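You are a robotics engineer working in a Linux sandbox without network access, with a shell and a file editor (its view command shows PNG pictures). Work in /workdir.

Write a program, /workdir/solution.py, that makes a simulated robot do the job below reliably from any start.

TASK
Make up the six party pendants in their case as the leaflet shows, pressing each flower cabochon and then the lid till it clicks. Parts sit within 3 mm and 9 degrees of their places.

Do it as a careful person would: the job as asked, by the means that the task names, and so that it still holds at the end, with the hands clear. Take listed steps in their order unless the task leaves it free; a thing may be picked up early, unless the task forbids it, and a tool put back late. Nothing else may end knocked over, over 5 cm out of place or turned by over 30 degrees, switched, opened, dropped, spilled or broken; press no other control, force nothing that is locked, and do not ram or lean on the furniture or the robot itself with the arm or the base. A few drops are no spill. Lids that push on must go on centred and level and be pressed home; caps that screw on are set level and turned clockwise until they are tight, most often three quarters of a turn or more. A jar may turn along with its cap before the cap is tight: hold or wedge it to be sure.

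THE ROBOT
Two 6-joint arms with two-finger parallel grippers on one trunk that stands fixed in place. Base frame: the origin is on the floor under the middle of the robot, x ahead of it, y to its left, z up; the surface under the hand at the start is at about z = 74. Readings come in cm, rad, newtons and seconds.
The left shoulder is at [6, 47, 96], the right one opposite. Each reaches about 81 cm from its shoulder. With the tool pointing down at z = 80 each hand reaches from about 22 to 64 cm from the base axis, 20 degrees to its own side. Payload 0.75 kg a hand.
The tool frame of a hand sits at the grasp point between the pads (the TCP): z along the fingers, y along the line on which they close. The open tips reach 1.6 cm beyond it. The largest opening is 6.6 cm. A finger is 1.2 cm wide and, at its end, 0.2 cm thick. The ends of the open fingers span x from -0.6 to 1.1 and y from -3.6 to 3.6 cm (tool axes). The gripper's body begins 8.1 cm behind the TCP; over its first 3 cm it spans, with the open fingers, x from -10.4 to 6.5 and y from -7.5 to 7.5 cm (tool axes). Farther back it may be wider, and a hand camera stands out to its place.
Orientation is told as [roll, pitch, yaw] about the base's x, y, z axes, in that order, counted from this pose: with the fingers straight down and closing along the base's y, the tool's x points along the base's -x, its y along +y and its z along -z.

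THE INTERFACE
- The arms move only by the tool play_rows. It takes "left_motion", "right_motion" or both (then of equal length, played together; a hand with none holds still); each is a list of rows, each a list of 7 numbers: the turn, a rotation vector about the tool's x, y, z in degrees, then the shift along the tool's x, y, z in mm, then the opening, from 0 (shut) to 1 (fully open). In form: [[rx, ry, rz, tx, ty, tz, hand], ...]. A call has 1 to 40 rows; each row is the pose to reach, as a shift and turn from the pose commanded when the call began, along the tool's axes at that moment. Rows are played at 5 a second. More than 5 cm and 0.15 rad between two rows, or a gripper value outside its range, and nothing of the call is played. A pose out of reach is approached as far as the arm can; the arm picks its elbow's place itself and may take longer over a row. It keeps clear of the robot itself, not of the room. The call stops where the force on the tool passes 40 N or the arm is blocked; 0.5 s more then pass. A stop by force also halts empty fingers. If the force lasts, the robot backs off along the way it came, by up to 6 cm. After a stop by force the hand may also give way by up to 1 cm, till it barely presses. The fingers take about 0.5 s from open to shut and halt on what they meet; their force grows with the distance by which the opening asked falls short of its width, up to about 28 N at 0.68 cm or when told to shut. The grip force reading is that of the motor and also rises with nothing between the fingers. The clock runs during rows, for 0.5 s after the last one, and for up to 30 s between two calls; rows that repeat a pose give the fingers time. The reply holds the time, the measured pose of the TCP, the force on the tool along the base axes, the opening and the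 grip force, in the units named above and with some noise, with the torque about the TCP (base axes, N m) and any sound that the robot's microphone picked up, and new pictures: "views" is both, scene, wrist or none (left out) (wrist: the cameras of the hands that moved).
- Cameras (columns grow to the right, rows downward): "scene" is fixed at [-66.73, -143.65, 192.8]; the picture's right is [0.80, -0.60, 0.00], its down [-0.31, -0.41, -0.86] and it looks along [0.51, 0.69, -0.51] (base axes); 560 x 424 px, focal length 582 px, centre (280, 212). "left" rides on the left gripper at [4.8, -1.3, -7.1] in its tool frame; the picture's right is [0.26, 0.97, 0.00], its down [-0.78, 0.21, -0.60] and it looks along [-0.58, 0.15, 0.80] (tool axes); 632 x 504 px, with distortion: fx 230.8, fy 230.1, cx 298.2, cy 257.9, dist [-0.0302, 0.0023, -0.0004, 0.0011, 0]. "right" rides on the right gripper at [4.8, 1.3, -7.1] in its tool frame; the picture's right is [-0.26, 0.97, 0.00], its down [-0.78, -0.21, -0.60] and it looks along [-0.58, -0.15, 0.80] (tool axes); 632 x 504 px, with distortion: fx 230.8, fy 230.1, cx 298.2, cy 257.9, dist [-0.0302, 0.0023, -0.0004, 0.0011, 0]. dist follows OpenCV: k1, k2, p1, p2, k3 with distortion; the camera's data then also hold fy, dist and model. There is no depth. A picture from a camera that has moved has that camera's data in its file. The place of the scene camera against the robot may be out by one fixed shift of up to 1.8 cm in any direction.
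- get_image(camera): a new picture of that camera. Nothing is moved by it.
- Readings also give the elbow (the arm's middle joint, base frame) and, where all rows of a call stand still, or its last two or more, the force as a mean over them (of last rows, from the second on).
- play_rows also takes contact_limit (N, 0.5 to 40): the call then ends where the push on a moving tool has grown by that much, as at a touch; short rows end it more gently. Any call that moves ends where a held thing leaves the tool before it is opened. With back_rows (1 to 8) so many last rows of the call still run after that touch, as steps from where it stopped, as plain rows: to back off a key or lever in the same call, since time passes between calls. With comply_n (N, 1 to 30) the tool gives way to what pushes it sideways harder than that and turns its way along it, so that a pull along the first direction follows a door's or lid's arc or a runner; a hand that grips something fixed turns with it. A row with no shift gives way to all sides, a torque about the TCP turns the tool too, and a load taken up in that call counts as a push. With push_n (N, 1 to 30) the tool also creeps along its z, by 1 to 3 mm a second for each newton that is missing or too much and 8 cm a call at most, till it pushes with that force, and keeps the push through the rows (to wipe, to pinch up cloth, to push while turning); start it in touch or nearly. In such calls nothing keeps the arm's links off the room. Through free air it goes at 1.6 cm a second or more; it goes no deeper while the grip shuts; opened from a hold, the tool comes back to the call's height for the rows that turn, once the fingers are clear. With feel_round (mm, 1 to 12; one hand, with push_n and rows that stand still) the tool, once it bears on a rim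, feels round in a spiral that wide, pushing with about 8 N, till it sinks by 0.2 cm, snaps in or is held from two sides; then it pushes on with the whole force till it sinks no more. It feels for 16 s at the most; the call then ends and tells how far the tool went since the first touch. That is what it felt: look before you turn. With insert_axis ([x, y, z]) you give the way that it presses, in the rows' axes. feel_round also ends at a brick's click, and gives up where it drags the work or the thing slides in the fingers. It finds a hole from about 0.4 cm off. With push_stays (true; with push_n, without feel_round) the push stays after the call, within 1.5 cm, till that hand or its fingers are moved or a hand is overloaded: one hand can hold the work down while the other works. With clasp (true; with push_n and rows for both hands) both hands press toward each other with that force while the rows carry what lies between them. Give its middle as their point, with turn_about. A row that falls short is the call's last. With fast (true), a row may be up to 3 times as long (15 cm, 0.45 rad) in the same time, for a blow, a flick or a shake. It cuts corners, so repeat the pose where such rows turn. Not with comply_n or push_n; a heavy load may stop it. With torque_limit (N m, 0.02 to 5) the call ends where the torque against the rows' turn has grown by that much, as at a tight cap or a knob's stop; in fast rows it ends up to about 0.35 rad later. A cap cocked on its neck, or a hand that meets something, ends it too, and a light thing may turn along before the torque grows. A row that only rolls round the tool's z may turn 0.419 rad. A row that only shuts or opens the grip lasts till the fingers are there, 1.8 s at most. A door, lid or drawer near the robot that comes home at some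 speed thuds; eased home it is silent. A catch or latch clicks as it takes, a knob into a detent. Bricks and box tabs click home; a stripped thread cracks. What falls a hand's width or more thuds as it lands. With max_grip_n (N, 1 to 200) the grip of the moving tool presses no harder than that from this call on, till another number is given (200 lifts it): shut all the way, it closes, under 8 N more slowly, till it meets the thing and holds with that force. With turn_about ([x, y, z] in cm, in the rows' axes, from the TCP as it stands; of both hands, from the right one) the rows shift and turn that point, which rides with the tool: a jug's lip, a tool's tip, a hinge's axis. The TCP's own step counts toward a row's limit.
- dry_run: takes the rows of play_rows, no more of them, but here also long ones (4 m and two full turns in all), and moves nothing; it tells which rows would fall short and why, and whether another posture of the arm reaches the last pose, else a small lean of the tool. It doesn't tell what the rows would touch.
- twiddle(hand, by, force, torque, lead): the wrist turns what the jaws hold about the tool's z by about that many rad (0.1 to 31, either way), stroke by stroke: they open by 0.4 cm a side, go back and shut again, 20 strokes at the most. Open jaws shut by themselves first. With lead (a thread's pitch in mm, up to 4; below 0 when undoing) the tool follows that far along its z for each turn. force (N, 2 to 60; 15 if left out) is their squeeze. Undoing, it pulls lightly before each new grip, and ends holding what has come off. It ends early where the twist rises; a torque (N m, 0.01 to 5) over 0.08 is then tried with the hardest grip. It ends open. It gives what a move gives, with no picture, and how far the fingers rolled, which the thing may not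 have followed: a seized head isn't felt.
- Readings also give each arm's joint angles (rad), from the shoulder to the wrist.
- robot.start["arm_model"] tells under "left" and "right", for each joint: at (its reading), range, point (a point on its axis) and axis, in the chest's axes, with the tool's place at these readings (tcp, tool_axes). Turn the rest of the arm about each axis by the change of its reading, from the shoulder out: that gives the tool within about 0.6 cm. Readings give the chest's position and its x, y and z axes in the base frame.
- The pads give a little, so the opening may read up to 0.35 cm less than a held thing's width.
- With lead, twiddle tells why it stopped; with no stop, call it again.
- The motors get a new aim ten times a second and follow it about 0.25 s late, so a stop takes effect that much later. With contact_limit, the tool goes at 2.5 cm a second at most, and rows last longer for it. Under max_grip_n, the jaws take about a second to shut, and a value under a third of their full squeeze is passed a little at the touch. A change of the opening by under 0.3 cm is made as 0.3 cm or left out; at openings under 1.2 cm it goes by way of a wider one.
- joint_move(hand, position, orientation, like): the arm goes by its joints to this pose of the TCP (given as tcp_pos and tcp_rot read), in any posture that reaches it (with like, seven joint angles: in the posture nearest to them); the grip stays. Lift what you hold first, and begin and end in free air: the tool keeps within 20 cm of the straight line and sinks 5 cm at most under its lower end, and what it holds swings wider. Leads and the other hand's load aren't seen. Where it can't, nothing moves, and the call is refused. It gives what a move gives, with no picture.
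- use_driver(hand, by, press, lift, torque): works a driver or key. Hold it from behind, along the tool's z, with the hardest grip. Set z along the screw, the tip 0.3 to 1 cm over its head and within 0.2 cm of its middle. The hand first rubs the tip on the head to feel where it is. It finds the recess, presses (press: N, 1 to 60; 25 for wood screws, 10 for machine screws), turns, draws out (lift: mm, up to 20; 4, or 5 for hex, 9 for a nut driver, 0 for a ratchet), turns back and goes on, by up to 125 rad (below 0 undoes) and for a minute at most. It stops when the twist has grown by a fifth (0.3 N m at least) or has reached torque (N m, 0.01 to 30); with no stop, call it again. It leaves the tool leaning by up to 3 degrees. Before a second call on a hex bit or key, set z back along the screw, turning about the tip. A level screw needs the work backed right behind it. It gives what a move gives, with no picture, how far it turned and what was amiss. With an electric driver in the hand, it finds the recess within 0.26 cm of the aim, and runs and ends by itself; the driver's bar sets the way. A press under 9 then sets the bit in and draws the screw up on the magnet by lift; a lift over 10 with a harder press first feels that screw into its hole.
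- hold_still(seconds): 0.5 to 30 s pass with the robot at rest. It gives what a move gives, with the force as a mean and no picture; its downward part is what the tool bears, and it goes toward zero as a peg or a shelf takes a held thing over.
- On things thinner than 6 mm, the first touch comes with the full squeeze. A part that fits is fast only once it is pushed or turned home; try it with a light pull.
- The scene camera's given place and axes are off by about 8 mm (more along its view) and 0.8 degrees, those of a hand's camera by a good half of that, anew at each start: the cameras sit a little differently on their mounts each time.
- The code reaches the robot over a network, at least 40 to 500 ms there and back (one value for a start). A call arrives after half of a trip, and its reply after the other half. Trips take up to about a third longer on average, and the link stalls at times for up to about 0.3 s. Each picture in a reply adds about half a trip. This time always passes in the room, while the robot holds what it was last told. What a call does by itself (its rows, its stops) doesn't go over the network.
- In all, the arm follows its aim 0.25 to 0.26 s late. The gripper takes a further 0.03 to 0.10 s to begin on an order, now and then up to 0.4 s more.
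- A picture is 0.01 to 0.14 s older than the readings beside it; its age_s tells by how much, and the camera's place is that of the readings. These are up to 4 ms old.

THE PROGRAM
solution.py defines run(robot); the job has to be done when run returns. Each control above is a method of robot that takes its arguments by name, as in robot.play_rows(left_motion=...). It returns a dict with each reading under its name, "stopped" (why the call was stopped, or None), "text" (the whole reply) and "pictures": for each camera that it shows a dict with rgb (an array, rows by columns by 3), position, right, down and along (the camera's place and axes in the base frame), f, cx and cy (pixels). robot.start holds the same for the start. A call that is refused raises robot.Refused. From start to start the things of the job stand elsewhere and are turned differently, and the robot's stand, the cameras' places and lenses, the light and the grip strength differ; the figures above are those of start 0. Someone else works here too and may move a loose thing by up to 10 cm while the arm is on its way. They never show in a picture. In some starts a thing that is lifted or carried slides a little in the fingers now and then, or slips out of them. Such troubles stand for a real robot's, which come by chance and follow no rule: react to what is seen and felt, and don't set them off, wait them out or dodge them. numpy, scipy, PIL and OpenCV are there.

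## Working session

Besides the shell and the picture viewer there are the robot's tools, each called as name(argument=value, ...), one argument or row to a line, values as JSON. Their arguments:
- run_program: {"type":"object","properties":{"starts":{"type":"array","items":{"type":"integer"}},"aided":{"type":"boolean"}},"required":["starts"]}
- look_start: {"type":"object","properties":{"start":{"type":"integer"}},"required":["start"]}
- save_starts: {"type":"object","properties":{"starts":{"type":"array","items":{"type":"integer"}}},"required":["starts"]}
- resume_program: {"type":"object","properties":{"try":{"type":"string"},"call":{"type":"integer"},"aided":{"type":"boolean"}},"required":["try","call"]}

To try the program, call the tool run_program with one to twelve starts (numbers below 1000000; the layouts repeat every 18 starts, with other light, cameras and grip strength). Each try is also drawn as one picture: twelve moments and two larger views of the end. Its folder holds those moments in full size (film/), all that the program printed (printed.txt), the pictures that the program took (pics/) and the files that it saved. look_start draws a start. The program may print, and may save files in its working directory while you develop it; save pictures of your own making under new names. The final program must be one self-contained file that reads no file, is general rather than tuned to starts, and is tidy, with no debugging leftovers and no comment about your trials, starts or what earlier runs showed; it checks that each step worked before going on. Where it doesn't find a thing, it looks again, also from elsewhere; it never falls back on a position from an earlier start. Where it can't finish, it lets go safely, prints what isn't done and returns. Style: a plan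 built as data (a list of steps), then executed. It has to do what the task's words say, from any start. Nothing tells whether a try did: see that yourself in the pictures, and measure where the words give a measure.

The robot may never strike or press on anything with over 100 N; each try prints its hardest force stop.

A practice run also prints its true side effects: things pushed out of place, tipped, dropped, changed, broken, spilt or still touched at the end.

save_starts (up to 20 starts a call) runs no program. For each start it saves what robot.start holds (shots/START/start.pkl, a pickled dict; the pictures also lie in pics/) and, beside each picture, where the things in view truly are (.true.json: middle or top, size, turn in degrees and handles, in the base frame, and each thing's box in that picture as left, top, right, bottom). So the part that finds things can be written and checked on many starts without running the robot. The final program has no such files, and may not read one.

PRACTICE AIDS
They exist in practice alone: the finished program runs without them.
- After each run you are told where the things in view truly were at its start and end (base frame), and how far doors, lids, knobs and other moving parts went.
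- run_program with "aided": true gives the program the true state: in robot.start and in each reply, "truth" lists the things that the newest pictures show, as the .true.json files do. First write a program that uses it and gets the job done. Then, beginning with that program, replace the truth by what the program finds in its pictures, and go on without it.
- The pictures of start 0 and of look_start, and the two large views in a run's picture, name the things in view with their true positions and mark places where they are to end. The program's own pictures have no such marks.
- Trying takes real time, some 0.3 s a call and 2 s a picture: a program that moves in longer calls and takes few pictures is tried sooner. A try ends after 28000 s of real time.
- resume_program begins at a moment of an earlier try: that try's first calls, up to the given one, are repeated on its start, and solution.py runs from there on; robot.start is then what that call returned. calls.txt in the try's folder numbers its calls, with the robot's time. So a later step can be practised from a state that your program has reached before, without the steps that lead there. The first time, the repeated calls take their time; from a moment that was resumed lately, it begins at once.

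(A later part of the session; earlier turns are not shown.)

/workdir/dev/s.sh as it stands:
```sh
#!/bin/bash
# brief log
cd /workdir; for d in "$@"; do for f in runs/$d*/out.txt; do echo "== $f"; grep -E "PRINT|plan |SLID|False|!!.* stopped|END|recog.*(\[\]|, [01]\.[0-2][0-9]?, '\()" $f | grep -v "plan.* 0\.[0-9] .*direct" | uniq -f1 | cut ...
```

```bash
cd /workdir; N=16 W=160 dev/s.sh 018
```

```text
== runs/018_start0/out.txt
[211]    reg left False (True_, 2, ([74]), ([71])) (3.51 0.02 0.00 y0 t0)
[211]   plan teardrop setting (-16.78 27.99 -1.12 y-67 t0) 4.0 left 165 0.0 stop (-13.30 21.02 0.33 y0 t180) ([26.8, 31.7, 74.4], -157.0, 0)
[220] PRINT lay the teardrop setting in its recess: the teardrop setting is not where it was
[231]   plan teardrop setting (-16.78 28.03 -1.14 y-66 t0) 4.1 left 345 -0.1 stop (-13.31 21.03 0.37 y105 t174) ([26.8, 31.7, 74.4], -157.0, 0)
[241] PRINT lay the teardrop setting in its recess: the teardrop setting is not where it was
[252]   plan teardrop setting (-16.95 27.98 -1.11 y-67 t0) 3.1 left 135 -0.1 stop (-13.33 21.00 0.37 y180 t174) ([26.7, 31.7, 74.4], -157.0, 0)
[263]    SLID [-0.37  0.    0.27 -0.01  0.04 -0.15]
[266] PRINT lay the teardrop setting in its recess: the teardrop setting is not seen in the hand
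[281]   plan teardrop setting (-16.69 27.87 -1.15 y-59 t0) 3.1 left 135 0.0 stop (-13.30 21.02 0.33 y0 t180) ([27.0, 31.6, 74.4], -149.0, 0)
[290] PRINT lay the teardrop setting in its recess: the teardrop setting is not where it was
[301]   plan teardrop setting (-16.58 27.82 -1.13 y-53 t0) 2.8 left 315 -0.1 stop (-13.29 21.03 0.37 y75 t174) ([27.1, 31.5, 74.4], -143.0, 0)
[311] PRINT lay the teardrop setting in its recess: the teardrop setting is not where it was
[322]   plan teardrop setting (-16.57 27.83 -1.12 y-52 t0) 3.3 left 315 -0.1 stop (-13.29 21.03 0.37 y75 t174) ([27.1, 31.6, 74.4], -142.0, 0)
[332] PRINT lay the teardrop setting in its recess: the teardrop setting is not where it was
[343]   plan teardrop setting (-16.62 27.84 -1.11 y-50 t0) 3.5 left 135 0.1 stop (-13.28 21.06 0.37 y-105 t174) ([27.1, 31.6, 74.4], -140.0, 0)
[376]    SLID [-0.07 -0.11 -0.01  0.1  -0.03 -0.16]
== runs/018_start10/out.txt
[14]    reg left False (True_, 2, ([175]), ([163])) (3.67 11.33 0.00 y0 t0)
[16]    reg left False (True_, 2, ([106]), ([91])) (3.67 11.33 0.00 y0 t0)
[18]    reg left False (True_, 2, ([160]), ([152])) (3.67 11.33 0.00 y0 t0)
[21]    reg left False (True_, 2, ([88]), ([73])) (3.67 11.33 0.00 y0 t0)
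[24]    reg left False (True_, 2, ([163]), ([146])) (3.67 11.33 0.00 y0 t0)
[35]    reg left False (True_, 2, ([156]), ([141])) (3.67 11.33 0.00 y0 t0)
[37]    reg left False (True_, 2, ([132]), ([114])) (3.67 11.33 0.00 y0 t0)
[39]    reg left False (True_, 2, ([164]), ([153])) (3.67 11.33 0.00 y0 t0)
[41]    reg left False (True_, 2, ([180]), ([171])) (3.67 11.33 0.00 y0 t0)
[43]    reg left False (True_, 2, ([164]), ([156])) (3.67 11.33 0.00 y0 t0)
[45]    reg left False (True_, 2, ([82]), ([82])) (3.67 11.33 0.00 y0 t0)
[56]    reg left False (True_, 2, ([102]), ([94])) (3.55 11.18 0.00 y-0 t0)
[59]    reg right False (True_, 2, ([95]), ([95])) (3.56 11.19 0.00 y-0 t0)
[61]    reg right False (True_, 2, ([53]), ([48])) (3.57 11.20 0.00 y-0 t0)
[65]   recog [  3.5 -14.5] [] 
[91]    reg right False (True_, 2, ([83]), ([77])) (3.45 9.38 0.00 y0 t0)
== runs/018_start14/out.txt
[98]   recog [-16.25 -32.75] [('green ca', 1.14, '(-15.82 -33.02 -0.12 y-11 t90)'), ('green ca', -0.2, 16)] ([27.2, -28.5, 74.9], 81.0, 90)
[105]   recog [-16.25   7.75] [('square s', 1.26, '(-16.58 7.73 -0.72 y-5 t18)'), ('square s', 1.24, 17), ('hexagon ', 0.65, 22)] ([27.0, 11.8, 74.9], -95.0, 18
[166]   plan square setting (-16.58 7.73 -0.72 y-5 t18) 1.2 left 90 0.2 stop (-13.19 -3.03 0.41 y165 t169) ([27.0, 11.8, 74.9], -95.0, 18)
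[218]    reg left False (True_, 2, ([71]), ([67])) (3.52 0.05 0.00 y0 t0)
[250]   plan hexagon setting (-0.97 34.46 -0.19 y86 t27) 2.1 left 90 -0.1 stop (-13.27 -3.00 0.37 y-0 t174) ([42.5, 38.9, 75.1], -3.0, 27)
[281] PRINT lay the hexagon setting in its recess: the left arm was held up (out of reach)
[283]   plan hexagon setting (-13.40 -3.07 -0.05 y1 t0) 1.0 left 90 -0.2 direct ([30.4, 1.1, 75.5], -90.0, 0)
[311]   plan oval setting (-11.80 26.12 0.01 y25 t0) 1.4 left 90 0.0 stop (-13.32 -3.00 0.33 y0 t180) ([32.0, 30.2, 75.5], -65.0, 0)
[364]   plan triangle setting (-14.41 34.86 -0.38 y21 t32) 1.5 left 120 -0.1 stop (-13.27 -6.01 0.37 y-15 t174) ([29.7, 39.3, 74.8], -65.0, 32)
[415]    reg right False (True_, 2, ([60]), ([60])) (3.50 -0.02 0.00 y0 t0)
[417]   plan red cabochon (8.96 -38.35 -1.09 y100 t0) 1.0 right 0 0.0 stop (-13.32 -2.99 0.38 y0 t180) ([52.5, -34.3, 74.6], 149.0, 0)
[479]   plan yellow cabochon (8.58 -23.45 0.01 y31 t0) 1.0 right 90 0.0 stop (-13.32 -3.00 0.38 y0 t180) ([52.1, -19.4, 75.7], -149.0, 0)
[541]   plan blue cabochon (9.11 8.58 0.04 y85 t0) 1.2 left 60 -0.1 direct ([52.6, 12.6, 75.7], -5.0, 0)
[682] PRINT put the green cabochon on: no grasp leads the green cabochon to its place
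[695] PRINT put the green cabochon on: the right arm was held up (out of reach)
[696] PRINT Not done: put the green cabochon on; press the green cabochon home; put the lid on; press the lid home; take the hands away
== runs/018_start16/out.txt
[107]   recog [11.75 16.25] [] 
[174]   plan round setting (-15.77 14.01 -0.45 y-91 t27) 1.6 left 315 -0.2 stop (-13.24 6.04 0.41 y30 t169) ([37.5, 17.7, 75.0], 179.0, 27)
[243]   plan square setting (9.22 22.79 -0.01 y177 t0) 2.0 left 90 0.2 stop (-13.41 6.00 0.41 y-0 t169) ([62.4, 26.8, 75.5], 87.0, 0)
[376]   plan oval setting (-6.79 28.75 -0.02 y166 t0) 2.4 left 270 0.0 stop (-13.28 0.00 0.33 y0 t180) ([46.4, 32.8, 75.5], 76.0, 0)
[439]   plan triangle setting (15.16 26.29 -0.24 y60 t45) 7.3 left 180 1.1 stop (-13.08 -9.13 0.53 y150 t151) ([69.2, 30.8, 75.0], -38.0, 44)
[508]    reg right False (True_, 2, ([56]), ([54])) (3.50 0.00 0.00 y0 t0)
[510]    reg right False (True_, 2, ([61]), ([59])) (3.50 -0.01 0.00 y0 t0)
[510]   plan red cabochon (5.39 -32.54 0.04 y177 t0) 1.6 right 75 0.1 stop (-13.24 -5.98 0.42 y-165 t174) ([58.9, -28.5, 75.7], -57.0, 0)
[578]   plan yellow cabochon (-13.80 -35.83 -1.08 y-73 t0) 1.8 right 270 0.0 stop (-13.28 -6.00 0.38 y0 t180) ([39.7, -31.8, 74.6], -73.0, 0)
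[642]   plan blue cabochon (6.02 -21.83 0.01 y42 t0) 2.5 right 285 0.3 stop (-13.15 -5.96 0.50 y-165 t163) ([59.5, -17.8, 75.7], -48.0, 0)
[684]    SLID [ 0.02  0.03  0.01 -0.    0.    0.01]
[801] PRINT put the green cabochon on: no grasp leads the green cabochon to its place
[817] PRINT Not done: put the green cabochon on; press the green cabochon home; put the lid on; press the lid home; take the hands away
[817] END 1374.8 cpu 81
== runs/018_start5/out.txt
[165]    reg left False (True_, 2, ([59]), ([47])) (3.52 0.03 0.00 y-0 t0)
[167]    reg left False (True_, 2, ([61]), ([55])) (3.53 0.03 0.00 y-0 t0)
[203]   plan teardrop setting (14.49 -6.14 -0.06 y-101 t0) 6.0 left 135 -0.8 stop (-13.30 26.79 0.53 y-90 t151) ([62.9, 2.5, 75.5], 169.0, 0)
[217]    reg left False (True_, 2, ([143]), ([125])) (3.52 0.01 0.00 y-0 t0)
[270] PRINT lay the hexagon setting in its recess: the hexagon setting is not where it was
[321]    reg left False (True_, 2, ([46]), ([46])) (3.51 0.01 0.00 y-0 t0)
[321]   plan oval setting (12.91 -0.57 0.01 y-87 t0) 4.1 left 285 0.5 stop (-13.05 -9.00 0.53 y180 t151) ([61.4, 8.2, 75.5], -178.0, 0)
[377]   plan triangle setting (13.80 10.15 -0.03 y-77 t0) 2.4 left 300 0.4 stop (-13.13 -15.10 0.49 y150 t157) ([62.4, 18.6, 75.5], -167.0, 0)
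[433]    reg right False (True_, 2, ([55]), ([53])) (3.52 -0.02 0.00 y0 t0)
[435]    reg right False (True_, 2, ([57]), ([55])) (3.52 -0.02 0.00 y0 t0)
[435]   plan red cabochon (8.64 -37.63 -1.08 y45 t0) 1.1 right 210 0.0 stop (-13.28 -9.00 0.38 y0 t180) ([57.2, -28.6, 74.6], 94.0, 0)
[514]   plan yellow cabochon (-13.53 -34.52 -0.43 y-96 t43) 1.9 right 90 -0.2 stop (-13.23 -9.02 0.46 y-15 t169) ([34.9, -26.0, 75.1], 90.0, 35)
[530]    SLID [-0.01 -0.02 -0.01  0.   -0.   -0.  ]
[533]    SLID [-0.01 -0.01  0.    0.   -0.   -0.  ]
[580]   plan blue cabochon (14.84 -32.50 0.00 y104 t0) 2.1 right 240 0.3 stop (-13.15 -9.04 0.50 y165 t163) ([63.4, -23.4, 75.7], 14.0, 0)
[617]    SLID [-0.05  0.01  0.14  0.    0.   -0.  ]
```

```bash
cd /workdir; ls; ls dev src runs | head -120; wc -l src/*
```

```text
dev
pics
runs
shots
solution.py
src
start0
dev:
G.pkl
__pycache__
base.py
build.sh
calib_data.pkl
cam.py
closeups.pkl
data.py
f1.py
f2.py
f3.py
f4.py
f5.py
fing.pkl
g1.py
g2.py
geo.py
harness.py
k1.py
k2.py
k3.py
k4.py
k5.py
k6.py
k7.py
k8.py
k9.py
kin.py
lay.py
ld.py
lib.py
mont.py
o.sh
p1.py
p2.py
p3.py
p4.py
p5.py
plot.py
q1.py
rig.py
s.sh
sd.py
sv.py
t1.py
t2.py
t3.py
t4.py
t5.py
v1.py
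v2.py
v3.py
v4.py
v5.py
views.pkl

runs:
002_start1
003_start1
004_start0
004_start2
005_start2
005_start6
006_start6
007_start6
008_start2
009_start2
010_start2
011_start2
012_start2
013_start2
014_start14
014_start16
015_start10
015_start11
015_start15
015_start26
015_start32
015_start4
016_start2
017_start0
017_start2
017_start5
018_start0
018_start10
018_start14
018_start16
018_start5

src:
a_geometry.py
b_shapes.py
c_vision.py
d_arm.py
e_parts.py
f_plan.py
g_scene.py
h_job.py
  156 src/a_geometry.py
   90 src/b_shapes.py
  268 src/c_vision.py
  293 src/d_arm.py
  284 src/e_parts.py
   86 src/f_plan.py
  158 src/g_scene.py
  246 src/h_job.py
 1581 total
```

```bash
cd /workdir; cat src/a_geometry.py src/b_shapes.py
```

```text
"""Make up six party pendants in their case and close it.

Lengths are in cm, angles in rad.  The world frame sits on the middle of the project board's
top, x away from the robot.  A hand's frame has the tool's axes and sits between the fingertips.
"""
from collections import namedtuple
from contextlib import suppress
from functools import cached_property

import cv2
import numpy as np
from scipy.spatial.transform import Rotation


class Trouble(Exception):
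    """A step did not work."""


# ---------------------------------------------------------------- poses

DOWN = np.diag([-1., 1., -1.])


def turn(axis, angle):
    """Rotation matrices about the x, y or z axis (0, 1, 2)."""
    i, j = (axis + 1) % 3, (axis + 2) % 3
    R = np.zeros(np.shape(angle) + (3, 3))
    R[..., axis, axis] = 1
    R[..., i, i] = R[..., j, j] = np.cos(angle)
    R[..., j, i] = np.sin(angle)
    R[..., i, j] = -np.sin(angle)
    return R


def pose(R=np.eye(3), p=(0, 0, 0)):
    T = np.zeros(np.broadcast_shapes(np.shape(R)[:-2], np.shape(p)[:-1]) + (4, 4))
    T[..., :3, :3], T[..., :3, 3], T[..., 3, 3] = R, p, 1
    return T


def flat(x, y, yaw=0., z=0.):
    return pose(turn(2, yaw), np.stack(np.broadcast_arrays(x, y, z), -1))


def planar(x):
    return flat(x[..., 0], x[..., 1], x[..., 2])


def downward(x, y, z, yaw=0., pitch=0.):
    """A hand pose with the fingers down; a pitch raises the camera's side."""
    return pose(turn(2, yaw) @ DOWN @ turn(1, pitch), (x, y, z))


def raised(T, height):
    return pose(p=(0, 0, height)) @ T


def inv(T):
    return np.linalg.inv(T)


def apply(T, points):
    return points @ np.swapaxes(T[..., :3, :3], -1, -2) + T[..., None, :3, 3]


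def rotation(vector):
    return Rotation.from_rotvec(vector).as_matrix()


def rotvec(T):
    return Rotation.from_matrix(T[:3, :3]).as_rotvec()


def nudge(x):
    """The pose of a small shift x[:3] and turn x[3:6]."""
    return pose(rotation(x[..., 3:6]), x[..., :3])


def difference(A, B):
    """Shift and turn that lead from A to B, along A's axes."""
    D = inv(A) @ B
    return np.r_[D[:3, 3], rotvec(D)]


def distance(A, B):
    return np.linalg.norm(A[:2, 3] - B[:2, 3])


def yaw_of(T):
    return np.arctan2(T[1, 0] - T[0, 1], T[0, 0] + T[1, 1])


def tilt_of(T):
    return np.arccos(np.clip(T[2, 2], -1, 1))


def unit(v):
    return v / (np.linalg.norm(v, axis=-1, keepdims=True) + 1e-12)


def grid(*axes):
    return np.stack(np.meshgrid(*axes, indexing='ij'), -1).reshape(-1, len(axes))


def at_height(points, z):
    return np.c_[points, np.broadcast_to(z, len(points))]


def jacobian(function, x):
    y = function(x)
    return y, np.stack([(function(x + 1e-5 * e) - y) / 1e-5 for e in np.eye(len(x))], -1)


# ---------------------------------------------------------------- the arm's links

UPPER_ARM, FOREARM, WRIST, ELBOW_BEND = 30.585, 30., 20., .19595
TIPS = pose(p=(.2, 0, 1.6))


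def forward(q):
    """The TCP's pose, seen from the shoulder, at the joint angles q."""
    upper = turn(2, q[0]) @ turn(1, q[1] + ELBOW_BEND)
    fore = turn(2, q[0]) @ turn(1, q[1] + q[2])
    R = fore @ turn(2, q[3]) @ turn(1, q[4]) @ turn(2, q[5])
    return pose(R, upper[:, 2] * UPPER_ARM + fore[:, 2] * FOREARM + R[:, 2] * WRIST)


def backward(T):
    """Joint angles for TCP poses; one out of reach is approached with the elbow almost straight."""
    wrist = T[..., :3, 3] - T[..., :3, 2] * WRIST
    swing = np.arctan2(wrist[..., 1], wrist[..., 0])
    span = (wrist ** 2).sum(-1) - UPPER_ARM ** 2 - FOREARM ** 2
    bend = np.arccos(np.clip(span / (2 * UPPER_ARM * FOREARM), -1, .975))
    lean = (np.arctan2(np.hypot(wrist[..., 0], wrist[..., 1]), wrist[..., 2])
            - np.arctan2(FOREARM * np.sin(bend), UPPER_ARM + FOREARM * np.cos(bend)))
    M = turn(1, -lean - bend) @ turn(2, -swing) @ T[..., :3, :3]
    return np.stack([swing, lean - ELBOW_BEND, bend + ELBOW_BEND,
                     np.arctan2(M[..., 1, 2], M[..., 0, 2]),
                     np.arccos(np.clip(M[..., 2, 2], -1, 1)),
                     np.arctan2(M[..., 2, 1], -M[..., 2, 0])], -1)


def joint_room(q):
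    """How far the joints are inside the range in which the arm works well."""
    low, high = np.array([[-2.9, -1.6, .55, -2.6, .3, -2.95], [2.9, 1.2, 2.95, 2.6, 2.1, 2.95]])
    return np.minimum(q - low, high - q).min(-1)


def levers(q):
    """How much the arm's weight bears on each joint, as a share of the most that it can."""
    out = np.sin(q[1] + ELBOW_BEND), np.sin(q[1] + q[2])
    hand = (turn(1, q[1] + q[2]) @ turn(2, q[3]) @ turn(1, q[4]))
    return np.array([0, .5 * out[0] + .4 * out[1] + .1 * hand[0, 2], .8 * out[1] + .2 * hand[0, 2],
                     out[1] * hand[1, 2], -hand[2, 0], 0])


# ---------------------------------------------------------------- the things' shapes

TABLE, TABLE_EDGE = -1.1, -18.7
BOARD_HALF, BOARD_BORDER = np.array([15.04, 34.1]), .42
CASE_HALF, INSERT_HALF = np.array([2.95, 17.5]), np.array([2.593, 17.14])
CASE_RIM, INSERT_TOP, RECESS_FLOOR, SETTING_FLOOR = .667, 1.386, .871, .33
RECESS_MARGIN, RECESS_PITCH, RECESS_SHIFT = .343, 5.6, -.292
NOTCH_RADIUS, LOOP_AHEAD = .491, .46
ANGLES = np.radians(np.arange(360) + .5)


def directions(angles):
    return np.stack([np.cos(angles), np.sin(angles)], -1)


def around(discs):
    """The outline round some discs (x, y, radius), as a function of its normal."""
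    discs = np.array(discs, float)

    def outline(normals):
        chosen = discs[np.argmax(normals @ discs[:, :2].T + discs[:, 2], -1)]
        return chosen[..., :2] + normals * chosen[..., 2:]
    return outline


def ellipse(*half):
    return lambda normals: unit(normals * half) * half


def rectangle(half, radius):
    return around([(*(sign * (half - radius)), radius) for sign in grid((1, -1), (1, -1))])


def beyond(points, half):
    """How far points lie outside a rectangle about the origin."""
    return (abs(points[..., :2]) - half).max(-1)


def trace(outline, margin, count):
    """Evenly spaced points on an outline grown by a margin, and their normals."""
    normals = directions(np.r_[ANGLES, ANGLES[0]])
    both = np.c_[outline(normals) + normals * margin, normals]
    length = np.r_[0, np.cumsum(np.linalg.norm(np.diff(both[:, :2], axis=0), axis=1))]
    marks = (np.arange(count) + .5) * length[-1] / count
    both = np.stack([np.interp(marks, length, column) for column in both.T], -1)
    return both[:, :2], unit(both[:, 2:])


class Shape:
    """A pendant's form: its cabochon's outline and colour, and its recess.  x points to the loop."""

    def __init__(self, name, slot, outline, symmetry, colour, rgb):
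        self.name, self.outline, self.symmetry = name, outline, symmetry
        self.colour, self.rgb = colour, np.array(rgb, float)
        ends = outline(directions(np.array([0, np.pi])))[:, 0]
        self.loop = np.array([ends[0] + LOOP_AHEAD, 0])
        self.recess = flat(RECESS_SHIFT - ends.mean(), (2.5 - slot) * RECESS_PITCH, z=RECESS_FLOOR)


def polygon(corners, radius, rounding):
    return around([(*(radius * d), rounding) for d in directions(np.arange(corners) * 2 * np.pi / corners)])


SHAPES = [
    Shape('round', 0, around([(0, 0, 1.354)]), 24, 'red', (200, 45, 45)),
    Shape('square', 1, rectangle(np.array([1.258, 1.258]), .449), 4, 'yellow', (205, 165, 35)),
    Shape('teardrop', 2, around([(-.338, 0, 1.183), (1.267, 0, .254)]), 1, 'blue', (55, 110, 185)),
    Shape('hexagon', 3, polygon(6, 1.145, .305), 6, 'pink', (205, 115, 145)),
    Shape('oval', 4, ellipse(1.52, 1.124), 2, 'purple', (130, 65, 165)),
    Shape('triangle', 5, polygon(3, 1.315, .426), 3, 'green', (70, 145, 70)),
]

# A finger, in the hand's frame with y counted outward from its pad: the corners along its
# silhouette, and two convex pieces that cover it.
FINGER_LINES = np.array([[(-2.07, .452, -4.6), (-.417, 0, 0)], [(-.417, 0, 0), (.417, 0, 0)],
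                         [(.545, .222, 0), (1.119, 1.389, -2.8)]])
FINGER_PIECES = [
    np.array([(-.417, 0, 0), (.417, 0, 0), (.545, .222, 0), (-.417, .222, 0), (-2.07, .452, -4.6),
              (-2.07, 2.2, -4.6), (1.49, 2.14, -4.6), (1.49, .45, -4.6)]),
    np.array([(1.45, .4, -4.4), (1.45, 2.1, -4.4), (2.1, .4, -5.3), (2.1, 2.4, -5.3), (2.4, .4, -6.3),
              (2.4, 2.6, -6.3), (2.4, .5, -9), (2.4, 3.5, -9), (-2.9, .5, -6.8), (-2.07, .45, -4.6),
              (-2.9, 3, -6.8), (-1.5, .4, -9.5)])]
FULL_OPENING = 6.6


def on_fingers(points, opening):
    """Points of the one finger and of its mirror image, in the hand's frame."""
    return [(points + (0, opening / 2, 0)) * (1, side, 1) for side in (1, -1)]
```

```bash
cd /workdir; cat src/c_vision.py src/d_arm.py
```

```text
# ---------------------------------------------------------------- pictures and edges

BRIGHT, DARK = (1 / 3, 1 / 3, 1 / 3), (-1 / 3, -1 / 3, -1 / 3)
TEAL, GOLD, PALE = (-1., .5, .5), (.7, .15, -.85), (-.5, -.1, .6)

Tint = namedtuple('Tint', 'hue breadth glare')
BOARD_CHROMA = np.array([-.38, .045])
SURFACE_POINTS = grid(np.arange(-18., 24), np.arange(-44., 45))


def chroma(rgb):
    """Red and blue against green, whatever the brightness."""
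    level = np.log(rgb + 8)
    return level[..., ::2] - level[..., 1:2]


def sample(image, uv):
    """The image's values at the pixel places uv."""
    places = uv.reshape(-1, 2).astype(np.float32)
    rows = np.resize(places, (len(places) // 1024 + 1, 1024, 2))
    values = cv2.remap(image, rows, None, cv2.INTER_LINEAR, borderMode=cv2.BORDER_REPLICATE)
    return values.reshape(-1, *image.shape[2:])[:len(places)].reshape(uv.shape[:-1] + image.shape[2:])


class View:
    """A hand camera's picture, its pose in the world, and which of its pixels are not hidden."""

    def __init__(self, picture):
        self.rgb = cv2.GaussianBlur(picture['rgb'].astype(np.float32), (0, 0), .6)
        self.focal = np.array([picture['f'], picture.get('fy', picture['f'])])
        self.centre = np.array([picture['cx'], picture['cy']])
        self.lens = picture.get('dist', [0] * 5)
        self.pose = np.eye(4)
        self.clear = np.zeros(self.rgb.shape[:2], np.uint8)
        self.clear[4:-4, 4:-4] = 1
        self.layers = {}

    @cached_property
    def colours(self):
        """Each pixel's hue, and from 0 to 1 how vivid and how pale it is beside the board's teal."""
        on_board = beyond(SURFACE_POINTS, BOARD_HALF) < 0
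        uv = self.project(at_height(SURFACE_POINTS, np.where(on_board, 0, TABLE)))
        casts = (chroma(sample(self.rgb, uv)) - on_board[:, None] * BOARD_CHROMA)[self.shows(uv)]
        c = chroma(self.rgb) - (np.median(casts, 0) if len(casts) else 0)
        teal = np.clip(c @ BOARD_CHROMA / (BOARD_CHROMA @ BOARD_CHROMA), 0, 1.5)
        vivid = np.clip((np.linalg.norm(c - teal[..., None] * BOARD_CHROMA, axis=-1) - .08) / .17, 0, 1)
        return np.float32([np.arctan2(c[..., 1], c[..., 0]), vivid, (1 - vivid) * np.clip(1.2 - 1.6 * teal, 0, 1)])

    def layer(self, mix, blur=0.):
        """One or several mixes of red, green and blue, or how much of a tint there is."""
        if (mix, blur) not in self.layers:
            if blur:
                image = cv2.GaussianBlur(self.layer(mix), (0, 0), blur)
            elif isinstance(mix, Tint):
                hue, vivid, pale = self.colours
                image = np.float32(vivid * np.exp((np.cos(hue - mix.hue) - 1) / mix.breadth ** 2) + mix.glare * pale)
            else:
                image = self.rgb @ np.float32(mix).T
            self.layers[mix, blur] = image
        return self.layers[mix, blur]

    def pixels(self, points):
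        """Where points in the camera's frame show."""
        depth = np.maximum(points[..., 2], .2 * np.hypot(points[..., 0], points[..., 1]) + 1e-6)
        x, y = points[..., 0] / depth, points[..., 1] / depth
        k1, k2, p1, p2, k3 = self.lens
        r = x * x + y * y
        gain = 1 + r * (k1 + r * (k2 + r * k3))
        return np.stack([x * gain + 2 * p1 * x * y + p2 * (r + 2 * x * x),
                         y * gain + p1 * (r + 2 * y * y) + 2 * p2 * x * y], -1) * self.focal + self.centre

    def project(self, points):
        return self.pixels(apply(inv(self.pose), points))

    def shows(self, uv):
        return sample(self.clear, uv) > 0

    def hide(self, points, margin=3):
        """Mark what the convex body round some points in the camera's frame covers."""
        hull = cv2.convexHull(np.round(self.pixels(points)).astype(np.int32))
        cv2.fillConvexPoly(self.clear, hull, 0)
        cv2.polylines(self.clear, [hull], True, 0, 2 * margin)

    def across(self, T, points, tangents):
        """Pixel places of edge points, and the picture's direction from outside to inside."""
        uv = self.pixels(apply(T, points))
        along = unit(self.pixels(apply(T, points + .01 * tangents)) - uv)
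        return uv, along[..., ::-1] * (1, -1)


def find_steps(image, uv, normal, reach):
    """The rising step nearest to each pixel place along its normal: how far off, and how steep."""
    marks = np.arange(-reach - 1, reach + 1.1, .5)
    line = uv[:, None] + normal[:, None] * marks[:, None]
    side = normal[:, None, ::-1] * (1, -1)
    profile = sum(sample(image, line + k * side) for k in (-1, 0, 1)) / 3
    slope = np.atleast_3d(profile[:, 2:] - profile[:, :-2]).max(2)
    before, at, after, marks = slope[:, :-2], slope[:, 1:-1], slope[:, 2:], marks[2:-2]
    peaks = np.where((at >= after) & (at > before), at, 0)
    k = np.argmax(np.minimum(peaks, 12) * np.exp(-.5 * (marks / reach) ** 2) + .02 * peaks, 1)
    pick = np.arange(len(k)), k
    bend = np.minimum(before[pick] - 2 * at[pick] + after[pick], -1e-6)
    return marks[k] + .25 * np.clip((before[pick] - after[pick]) / bend, -1, 1), peaks[pick]


def flat_edge(points, normals, z):
    """Level edge points whose normals point to the side where the layer is low."""
    return at_height(points, z), at_height(normals[:, ::-1] * (-1, 1), 0)


def facing(eye, points, normals):
    return ((eye[:2] - points) * normals).sum(1) > 0


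def fit(targets, covariance, reaches, start=0., noise=.7):
    """Fit unknowns x, at first 0 with the given covariance, so that edges lie on a picture's steps.

    A target is (view, edges, place): place(x) is the thing's pose in the camera's frame, and
    edges(eye) lists (layer, points, tangents) as seen from eye.  Returns x, its covariance, and
    for each target how many edge points were in view and how many of them were met.
    """
    x, prior = np.zeros(len(covariance)) + start, np.linalg.inv(covariance)
    for reach in reaches:
        matches, seen = [], []
        for view, edges, place in targets:
            T, found = place(x), [np.zeros((0, 7))]
            seen.append(0)
            for mix, points, tangents in edges(inv(T)[:3, 3]):
                uv, normal = view.across(T, points, tangents)
                shown = view.shows(uv)
                if shown.any():
                    off, steep = find_steps(view.layer(mix), uv[shown], normal[shown], reach)
                    rows = np.c_[points[shown], uv[shown] + normal[shown] * off[:, None], normal[shown]]
                    found.append(rows[steep > 3])
                    seen[-1] += shown.sum()
            matches.append(np.vstack(found))

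        def misses(x):
            return np.concatenate([((view.pixels(apply(place(x), m[:, :3])) - m[:, 3:5]) * m[:, 5:]).sum(1)
                                   for (view, _, place), m in zip(targets, matches)])
        r, J = jacobian(misses, x)
        step = np.zeros(len(x))
        for _ in range(4):
            weight = 1 / (1 + ((r + J @ step) / (.25 * reach)) ** 2) / max(noise, .3 * reach) ** 2
            information = J.T @ (J * weight[:, None]) + prior
            step = -np.linalg.solve(information, J.T @ (weight * r) + prior @ x)
        x = x + step
    hits = np.split(abs(misses(x)) < .7, np.cumsum([len(m) for m in matches])[:-1])
    return x, np.linalg.inv(information), np.array(seen), np.array([hit.sum() for hit in hits])


def contrast(targets, xs, width):
    """For many values of the unknowns: how well the edges lie on steps, within about width pixels."""
    total = np.zeros(len(xs))
    for view, edges, place in targets:
        poses = place(xs)
        for mix, points, tangents in edges(inv(poses[0])[:3, 3]):
            uv, normal = view.across(poses, points[::2], tangents[::2])
            image = view.layer(mix, .5 * width)
            rise = sample(image, uv + width * normal) - sample(image, uv - width * normal)
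            total += (np.tanh(np.atleast_3d(rise).max(2) / 25) * view.shows(uv)).sum(1)
    return total


def explore(targets, covariance, widths, count=600):
    """A first value for fit(), from ever narrower random draws."""
    random = np.random.default_rng(0)
    best = np.zeros((1, len(covariance)))
    spread = 1.3 * np.linalg.cholesky(covariance).T
    for width in widths:
        xs = np.vstack([best, best[random.integers(len(best), size=count)]
                        + random.normal(size=(count, len(covariance))) @ spread])
        best = xs[np.argsort(-contrast(targets, xs, width))[:6]]
        spread = spread * .45
    return best[0]


class Chart:
    """The work area from above, on a level plane."""
    CORNER, SIZE = np.array([-30., -50.]), np.array([60, 100])

    def __init__(self, z, scale):
        self.scale, self.shape = scale, tuple(self.SIZE * scale)
        self.points = at_height(self.place(grid(*map(np.arange, self.shape))), z)

    def place(self, cells):
        return self.CORNER + np.asarray(cells) / self.scale

    def draw(self, view):
        """The view's colours on the plane, and where it shows them."""
        uv = view.project(self.points).reshape(*self.shape, 2)
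        return sample(view.rgb, uv), view.shows(uv)


def spot(views, edges, z, blur, yaws, within=np.inf):
    """The level pose at which a large thing's edges match the views best, anywhere within a rectangle."""
    chart = Chart(z, 3)
    groups = edges(np.array([0, 0, 50.]))
    slopes = {mix: np.zeros((*chart.shape, 2), np.float32) for mix, _, _ in groups}
    for view in views:
        rgb, shown = chart.draw(view)
        shown = cv2.erode(shown.astype(np.uint8), np.ones((5, 5)))
        for mix in slopes:
            slopes[mix] += np.tanh(np.dstack(np.gradient(rgb @ np.float32(mix))) / 10) * shown[..., None]
    half = int(max(np.linalg.norm(points, axis=1).max() for _, points, _ in groups) * chart.scale) + 2
    slopes = {mix: np.pad(cv2.GaussianBlur(image, (0, 0), blur * chart.scale), ((half,) * 2, (half,) * 2, (0, 0)))
              for mix, image in slopes.items()}
    best = -np.inf, None
    for yaw in yaws:
        stencils = {mix: np.zeros((2 * half + 1, 2 * half + 1, 2), np.float32) for mix in slopes}
        for mix, points, tangents in groups:
            cells = np.round(points @ turn(2, yaw).T * chart.scale).astype(int) + half
            stencils[mix][cells[:, 0], cells[:, 1]] += (tangents @ turn(2, yaw + np.pi / 2).T)[:, :2]
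        score = sum(cv2.matchTemplate(slopes[mix], stencils[mix], cv2.TM_CCORR) for mix in slopes)
        score[beyond(chart.points, within).reshape(chart.shape) > 0] = -np.inf
        if score.max() > best[0]:
            best = score.max(), np.r_[chart.place(np.unravel_index(score.argmax(), score.shape)), yaw]
    return best[1]


def finger_edges(opening):
    shares = np.linspace(.08, .92, 12)[:, None]
    points = np.vstack([a + (b - a) * shares for a, b in FINGER_LINES])
    tangents = np.repeat(FINGER_LINES[:, 1] - FINGER_LINES[:, 0], len(shares), 0)
    both = np.vstack(on_fingers(points, opening)), np.vstack([-tangents, tangents * (1, -1, 1)])
    return lambda eye: [(DARK, *both)]


BOARD_OUTLINE = trace(rectangle(BOARD_HALF - BOARD_BORDER, .01), 0, 300)
INSERT_OUTLINE = trace(rectangle(INSERT_HALF, .2), 0, 200)


def board_edges(eye):
    points, normals = BOARD_OUTLINE
    sight = at_height(points, 0) - eye
    bleed = .0018 * np.linalg.norm(sight, axis=1, keepdims=True)
    return [(TEAL, *flat_edge(points - normals * bleed, normals, 0))]


def recess_outline(shape):
    points, normals = trace(shape.outline, RECESS_MARGIN, 48)
    keep = (points[:, 0] < 0) | (abs(points[:, 1]) > .6)
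    notch = directions(np.linspace(-1.3, 1.3, 7))
    points = np.vstack([points[keep], shape.loop + NOTCH_RADIUS * notch])
    return points + shape.recess[:2, 3], np.vstack([normals[keep], notch])


RECESS_OUTLINES = {shape: recess_outline(shape) for shape in SHAPES}


def case_edges(empty):
    """The dark insert's outline, and the light floors of the empty recesses."""
    def edges(eye):
        points, normals = INSERT_OUTLINE
        found = [(DARK, *flat_edge(points, normals, np.where(facing(eye, points, normals), CASE_RIM, INSERT_TOP)))]
        for points, normals in (RECESS_OUTLINES[shape] for shape in empty):
            heights = np.where(facing(eye, points, normals), INSERT_TOP, RECESS_FLOOR)
            found.append((BRIGHT, *flat_edge(points, normals, heights)))
        return found
    return edges


def content_edges(parts):
    """The edges of parts that sit in the case."""
    return lambda eye: [(mix, apply(part.seat, points), tangents @ part.seat[:3, :3].T) for part in parts
                        for mix, points, tangents in part.edges(apply(inv(part.seat), eye[None])[0])]


# ---------------------------------------------------------------- where everything is

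# What sets a hand apart from its readings: each joint's offset, gain and sag, the pose of the
# arm's base, that of the hand on the wrist, and a small part that changes from place to place.
ARM_SPREAD = np.r_[.03, .025, .025, .05, .035, .08, [.008] * 6, 1e-6, [.01] * 4, 1e-6,
                   .6, .6, 1., .01, .01, .01, .15, .1, .15, [.008] * 3, [.025] * 3, [.001] * 3]
ARM_STATE = {'left': np.arange(36), 'right': np.arange(36, 72)}
BOARD_STATE, CASE_STATE = np.arange(72, 75), np.arange(75, 78)
TABLE_HEIGHT, WORK_AHEAD = 74., 46.


class Estimate:
    """A Kalman filter over both arms' errors, the board's pose before the robot and the case's on the board."""

    def __init__(self):
        self.state = np.zeros(78)
        self.state[BOARD_STATE] = WORK_AHEAD, 0, 0
        self.covariance = np.diag(np.r_[ARM_SPREAD, ARM_SPREAD, [2, 2, .06, .5, .5, .03]] ** 2)

    @property
    def board(self):
        return planar(self.state[BOARD_STATE])

    @property
    def case(self):
        return planar(self.state[CASE_STATE])

    def loosen(self, indices, spread):
        self.covariance[indices, indices] += np.square(spread)

    def fade(self, indices, spread, kept):
        """Keep only a share of what is known about a passing error."""
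        self.state[indices] *= kept
        self.covariance[indices] *= kept
        self.covariance[:, indices] *= kept
        self.loosen(indices, spread * np.sqrt(1 - kept ** 2))

    def update(self, J, x, covariance):
        """Take in a fitted value and covariance of the unknowns J @ state."""
        before = J @ self.covariance @ J.T
        gain = np.linalg.solve(before, J @ self.covariance).T
        self.state = self.state + gain @ x
        self.covariance = self.covariance - gain @ (before - covariance) @ gain.T
        self.covariance = (self.covariance + self.covariance.T) / 2


# ---------------------------------------------------------------- one arm

# The corners of the fingers, of the camera and of the gripper's body, in the hand's frame.
HAND_CORNERS = np.vstack([*on_fingers(FINGER_PIECES[0], 4.), grid((-10.6, 6.3), (-7.5, 7.5), (-9.7, -13.)),
                          grid((3.5, 6.3), (-3., 3.), (-8.,))])
CRUISE, STRAIGHT_ELBOW = 4., .38
STAND_FRONT, LEAFLET_FRONT = 16., 24.
ATTITUDES = np.array([downward(0, 0, 0, yaw, pitch)[:3, :3]
                      for yaw, pitch in grid(np.radians(np.arange(0, 360, 15)), np.linspace(-.7, .7, 15))])
JOINT_SETS = grid(*[(False, True)] * 6)[1:]
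STIFFNESS = np.array([4300, 26500, 22700, 1040, 3700, 1040])
JOINT_SCATTER = np.array([.001, .003, .003, .003, .003, .003])


class Arm:
    """Moves one hand by its true pose in the world, against its joints' friction."""

    def __init__(self, robot, side, estimate):
        self.robot, self.side, self.estimate = robot, side, estimate
        self.indices = np.r_[ARM_STATE[side], BOARD_STATE]
        start = robot.start
        self.shoulder = pose(p=np.add(start['chest position'], start['arm_model'][side]['point'][1]))
        self.base = raised(self.shoulder, TABLE - TABLE_HEIGHT)
        self.read(start)
        picture = start['pictures'][side]
        axes = Rotation.from_matrix(np.transpose([picture[k] for k in ('right', 'down', 'along')]))
        self.mount = inv(self.shoulder @ forward(self.q) @ TIPS) @ pose(axes.as_matrix(), picture['position'])
        self.command, self.adrift, self.grip = self.q, True, FULL_OPENING
        self.way = np.zeros(6, int)
        self.learnt = np.zeros((2, 6))
        self.last_look, self.looks = self.q, 0
        self.load = self.held = self.source = None
        self.clicks = 0

    def call(self, control, **arguments):
        try:
            self.read(getattr(self.robot, control)(**arguments))
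        except self.robot.Refused as refusal:
            raise Trouble(f'the {self.side} arm refused a move ({refusal})') from None
        self.clicks += any(sound in str(self.reply.get('heard')) for sound in ('snap', 'click'))

    def read(self, reply):
        R = Rotation.from_euler('xyz', reply[self.side + '_tcp_rot']).as_matrix() @ DOWN
        self.q = backward(inv(self.shoulder) @ pose(R, reply[self.side + '_tcp_pos']))
        self.opening = reply[self.side + '_gripper_width']
        self.reply = reply

    def errors(self):
        return self.estimate.state[self.indices]

    def root(self, e):
        return inv(planar(e[36:])) @ self.base @ nudge(e[18:24])

    def hand(self, q=None, errors=None):
        """The hand's true pose at the joint readings q."""
        q, e = self.q if q is None else q, self.errors() if errors is None else errors
        return self.root(e) @ forward(q + self.bending(q, e)) @ TIPS @ nudge(e[24:30] + e[30:36])

    @staticmethod
    def bending(q, e):
        return e[:6] + e[6:12] * (q - (0, .5, 1.4, 0, 1.2, 0)) + e[12:18] * (levers(q) - (0, .8, .8, 0, 0, 0))

    def rough_joints(self, T):
        e = self.errors()
        return backward(inv(self.root(e)) @ T @ inv(TIPS @ nudge(e[24:30] + e[30:36]))) - e[:6]

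    def joints(self, T):
        """The joint readings at which the hand is truly at T."""
        q, e = self.rough_joints(T), self.errors()
        return q + e[:6] - self.bending(q, e)

    def lag(self, q, way):
        """How far friction and weight keep each joint from its command, moving up (0) or down (1) in angle."""
        load = levers(q)
        usual = np.array([(-.002, .007, -.003, -.001, -.003, -.004),
                          (.002, .01 + .04 * load[1], .012, .002, .004, .004)])
        return (usual + self.learnt)[way, np.arange(6)]

    def play(self, commands, grip=None, rest=1, **options):
        """Play joint commands, with as many rows between them as the limits of a row ask for."""
        self.grip = self.grip if grip is None else grip
        queue = []
        for a, b in zip([self.command, *commands], commands):
            step = difference(forward(a), forward(b))
            count = int(max(np.linalg.norm(step[:3]) / 4, np.linalg.norm(step[3:]) / .12, abs(b - a).max() / .15)) + 1
            queue += [a + (b - a) * (k + 1) / count for k in range(count)]
        queue += queue[-1:] * rest
        for first in range(0, len(queue), 20):
            part = queue[first:first + 20]
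            steps = [difference(forward(self.command), forward(q)) for q in part]
            rows = [[*np.degrees(s[3:]), *(10 * s[:3]), self.grip / FULL_OPENING] for s in steps]
            self.call('play_rows', **{self.side + '_motion': np.array(rows).tolist()}, **options)
            self.command = part[-1]
            if self.reply['stopped'] or 'out of reach' in self.reply['text']:
                self.command, self.adrift = self.q, True
                raise Trouble(f'the {self.side} arm was held up ({self.reply["stopped"] or "out of reach"})')

    def follow(self, path, moving=None, **options):
        """Go through joint readings, leading each joint by its lag."""
        commands, before = [], self.q
        moving = np.ones(6, bool) if moving is None else moving
        for q in path:
            self.way = np.where(moving & (abs(q - before) > 5e-4), q < before, self.way)
            commands.append(np.where(moving, q - self.lag(q, self.way), self.command))
            before = q
        self.play(commands, **options)
        self.learnt[self.way, np.arange(6)] += .4 * np.clip(self.q - path[-1], -.01, .01) * moving
        self.learnt = np.clip(self.learnt, -.018, .018)

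    def anchor(self, T):
        """Go to T by the joints, which also makes the commanded pose known."""
        q = self.joints(T)
        tcp = self.shoulder @ forward(q)
        self.call('joint_move', hand=self.side, position=tcp[:3, 3].tolist(),
                  orientation=Rotation.from_matrix(tcp[:3, :3] @ DOWN).as_euler('xyz').tolist(),
                  like=list(self.reply[self.side + '_joint angles']))
        self.command, self.adrift = q, False

    def back_off(self):
        """Rise from whatever the hand touches."""
        self.play([self.joints(raised(self.hand(), 4.))])
        if self.adrift:
            self.anchor(raised(self.hand(), 1.))

    def line(self, A, B):
        """Joint readings along the straight way between two hand poses."""
        step = difference(A, B)
        count = int(max(np.linalg.norm(step[:3]) / 2.5, np.linalg.norm(step[3:]) / .1)) + 1
        return [self.joints(A @ nudge(step * (k + 1) / count)) for k in range(count)]

    def glide(self, T, **options):
        self.follow(self.line(self.hand(), T), **options)

    def travel(self, T, **options):
        """Rise clear of everything, swing over and come down to T."""
        def clear(T):
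            return raised(T, max(0, CRUISE - apply(T, HAND_CORNERS)[:, 2].min()))
        here = self.hand()
        a, b = self.joints(clear(here)), self.joints(clear(T))
        count = int(max(distance(here, T) / 3.2, abs(b - a).max() / .1)) + 1
        path = [self.joints(clear(self.hand(a + (b - a) * (k + 1) / count))) for k in range(count)]
        rise = self.line(here, clear(here)) if clear(here)[2, 3] > here[2, 3] else []
        sink = self.line(clear(T), T) if clear(T)[2, 3] > T[2, 3] else []
        self.follow(rise + path + sink, **options)

    def settle(self, goal, held, tolerance, tries=20):
        """Correct the joints until the frame held in the hand is within a tolerance along and about goal's axes."""
        for attempt in range(tries + 1):
            miss, J = jacobian(lambda q: difference(goal, self.hand(q) @ held) / tolerance, self.q)
            if np.linalg.norm(miss) < 1 + .6 * attempt / tries:
                return True
            if attempt < tries:
                moving, step = min(((moving, np.linalg.lstsq(J * moving, -miss, rcond=None)[0]) for moving in JOINT_SETS),
                                   key=lambda way: np.sum((J @ way[1] + miss) ** 2) + np.sum((J * way[0] * JOINT_SCATTER) ** 2)
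                                   + np.sum((way[1] / .1) ** 2) + 1e6 * (way[1][2] < min(STRAIGHT_ELBOW - self.q[2], 0)))
                self.follow([self.q + step], moving, rest=0)
        return False

    def room(self, T):
        """How far the joints are inside their ranges at hand poses; below 0 also near the stand or the leaflet."""
        corners = apply(T, HAND_CORNERS)
        x, z = corners[..., 0], corners[..., 2]
        free = np.minimum(x + self.estimate.state[BOARD_STATE][0] - STAND_FRONT + np.maximum(z - 14, 0),
                          LEAFLET_FRONT + .35 * z - x).min(-1)
        return np.minimum(joint_room(self.rough_joints(T)), free)

    def aim(self, point, away, offsets=((0, 0),)):
        """A cost and the best hand poses for seeing a point from above, from some distance and with offsets."""
        sight = self.mount[:3, :3] @ unit(np.array([0, -.45, 1]))
        extra, R = np.repeat([0, 4, 9], len(ATTITUDES)), np.tile(ATTITUDES, (3, 1, 1))
        seen = self.mount[:3, 3] + (away + extra[:, None]) * sight
        poses = np.array([pose(R, point - np.einsum('kij,kj->ki', R, seen + (x, y, 0))) for x, y in offsets])
        room, swing = self.room(poses).min(0), abs(self.rough_joints(poses[0]) - self.q).max(1)
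        low = apply(poses, HAND_CORNERS)[..., 2].min((0, 2)) < CRUISE - .5
        cost = (np.arccos(-(R @ sight)[:, 2]) + .1 * extra + .08 * swing - np.minimum(room, .25)
                + 9 * (low | (room < 0)))
        return cost.min(), poses[:, cost.argmin()]

    def push(self, T, force):
        """Bear down at T with about that many newtons, by bending the soft joints."""
        q = self.joints(T)
        rise = jacobian(lambda q: self.hand(q)[2:3, 3], q)[1][0]
        sag = self.lag(q, (rise > 0).astype(int)) * (np.arange(6) == 1)
        self.play([q - sag - rise * force / STIFFNESS], rest=2)

    def set_grip(self, opening, **options):
        self.play([self.command], grip=opening, rest=1, **options)

    def picture(self):
        self.play([self.command], rest=0, views='wrist')
        return self.reply['pictures'][self.side]

    def view(self):
        view = View(self.picture())
        view.pose = self.hand() @ self.mount
        view.clear[430:] = 0
        for piece in FINGER_PIECES:
            for points in on_fingers(piece, self.opening):
                view.hide(apply(inv(self.mount), points))
        return view

    def find_mount(self, shots):
        """Fit the camera's place on the hand to pictures of the fingers at several openings."""
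        def place(x):
            return inv(self.mount @ nudge(x))
        targets = [(View(picture), finger_edges(opening), place) for picture, opening in shots]
        covariance = np.diag([.5] * 3 + [.007] * 3) ** 2
        start = explore(targets, covariance, (10, 7, 5, 3))
        x, _, seen, met = fit(targets, covariance, (8, 6, 4, 3, 2, 2), start, noise=.3)
        if met.sum() < .7 * seen.sum():
            return False
        self.mount = self.mount @ nudge(x)
        return True

    def register(self, view, case_edges, content_edges):
        """Refine the estimate by the board's and the case's edges in a view.

        Tells whether the case was met where expected, or None if too little of it shows.
        """
        estimate = self.estimate
        estimate.fade(self.indices[30:36], ARM_SPREAD[30:], np.exp(-np.linalg.norm(self.q - self.last_look) / .25 - .05))
        estimate.loosen(self.indices[:30], ARM_SPREAD[:30] * (.3 * .5 ** self.looks + .002))
        estimate.loosen(CASE_STATE, (.01, .01, .0005))
        self.last_look, self.looks = self.q, self.looks + 1
        camera, case = self.hand() @ self.mount, estimate.state[CASE_STATE]
        J = np.zeros((9, 78))
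        J[:6, self.indices] = jacobian(lambda e: difference(camera, self.hand(errors=e) @ self.mount), self.errors())[1]
        J[6:, CASE_STATE] = np.eye(3)
        targets = [(view, board_edges, lambda x: inv(camera @ nudge(x)))]
        targets += [(view, edges, lambda x: inv(camera @ nudge(x)) @ planar(case + x[..., 6:]))
                    for edges in (case_edges, content_edges)]
        for attempt in range(3):
            covariance = J @ estimate.covariance @ J.T
            shift, swing = np.diag(covariance)[[0, 1, 2, 6, 7]].sum(), np.diag(covariance)[3:6].sum()
            unsure = attempt == 1 or np.sqrt(swing + shift / camera[2, 3] ** 2) > .025
            used = targets[:1] if attempt == 2 else targets
            start = explore(used, covariance, (12, 8, 5, 3)) if unsure else 0.
            x, after, seen, met = fit(used, covariance, (8, 6, 4, 3, 2, 2)[0 if unsure else 2:], start)
            if attempt == 2 or seen[1] < 40 or met[1] > .6 * seen[1]:
                break
            estimate.loosen(CASE_STATE, (.4, .4, .02))
        self.info = unsure, attempt, seen, met
        estimate.update(J, x, after)
        view.pose = self.hand() @ self.mount
        return False if attempt == 2 else None if seen[1] < 40 else True
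```

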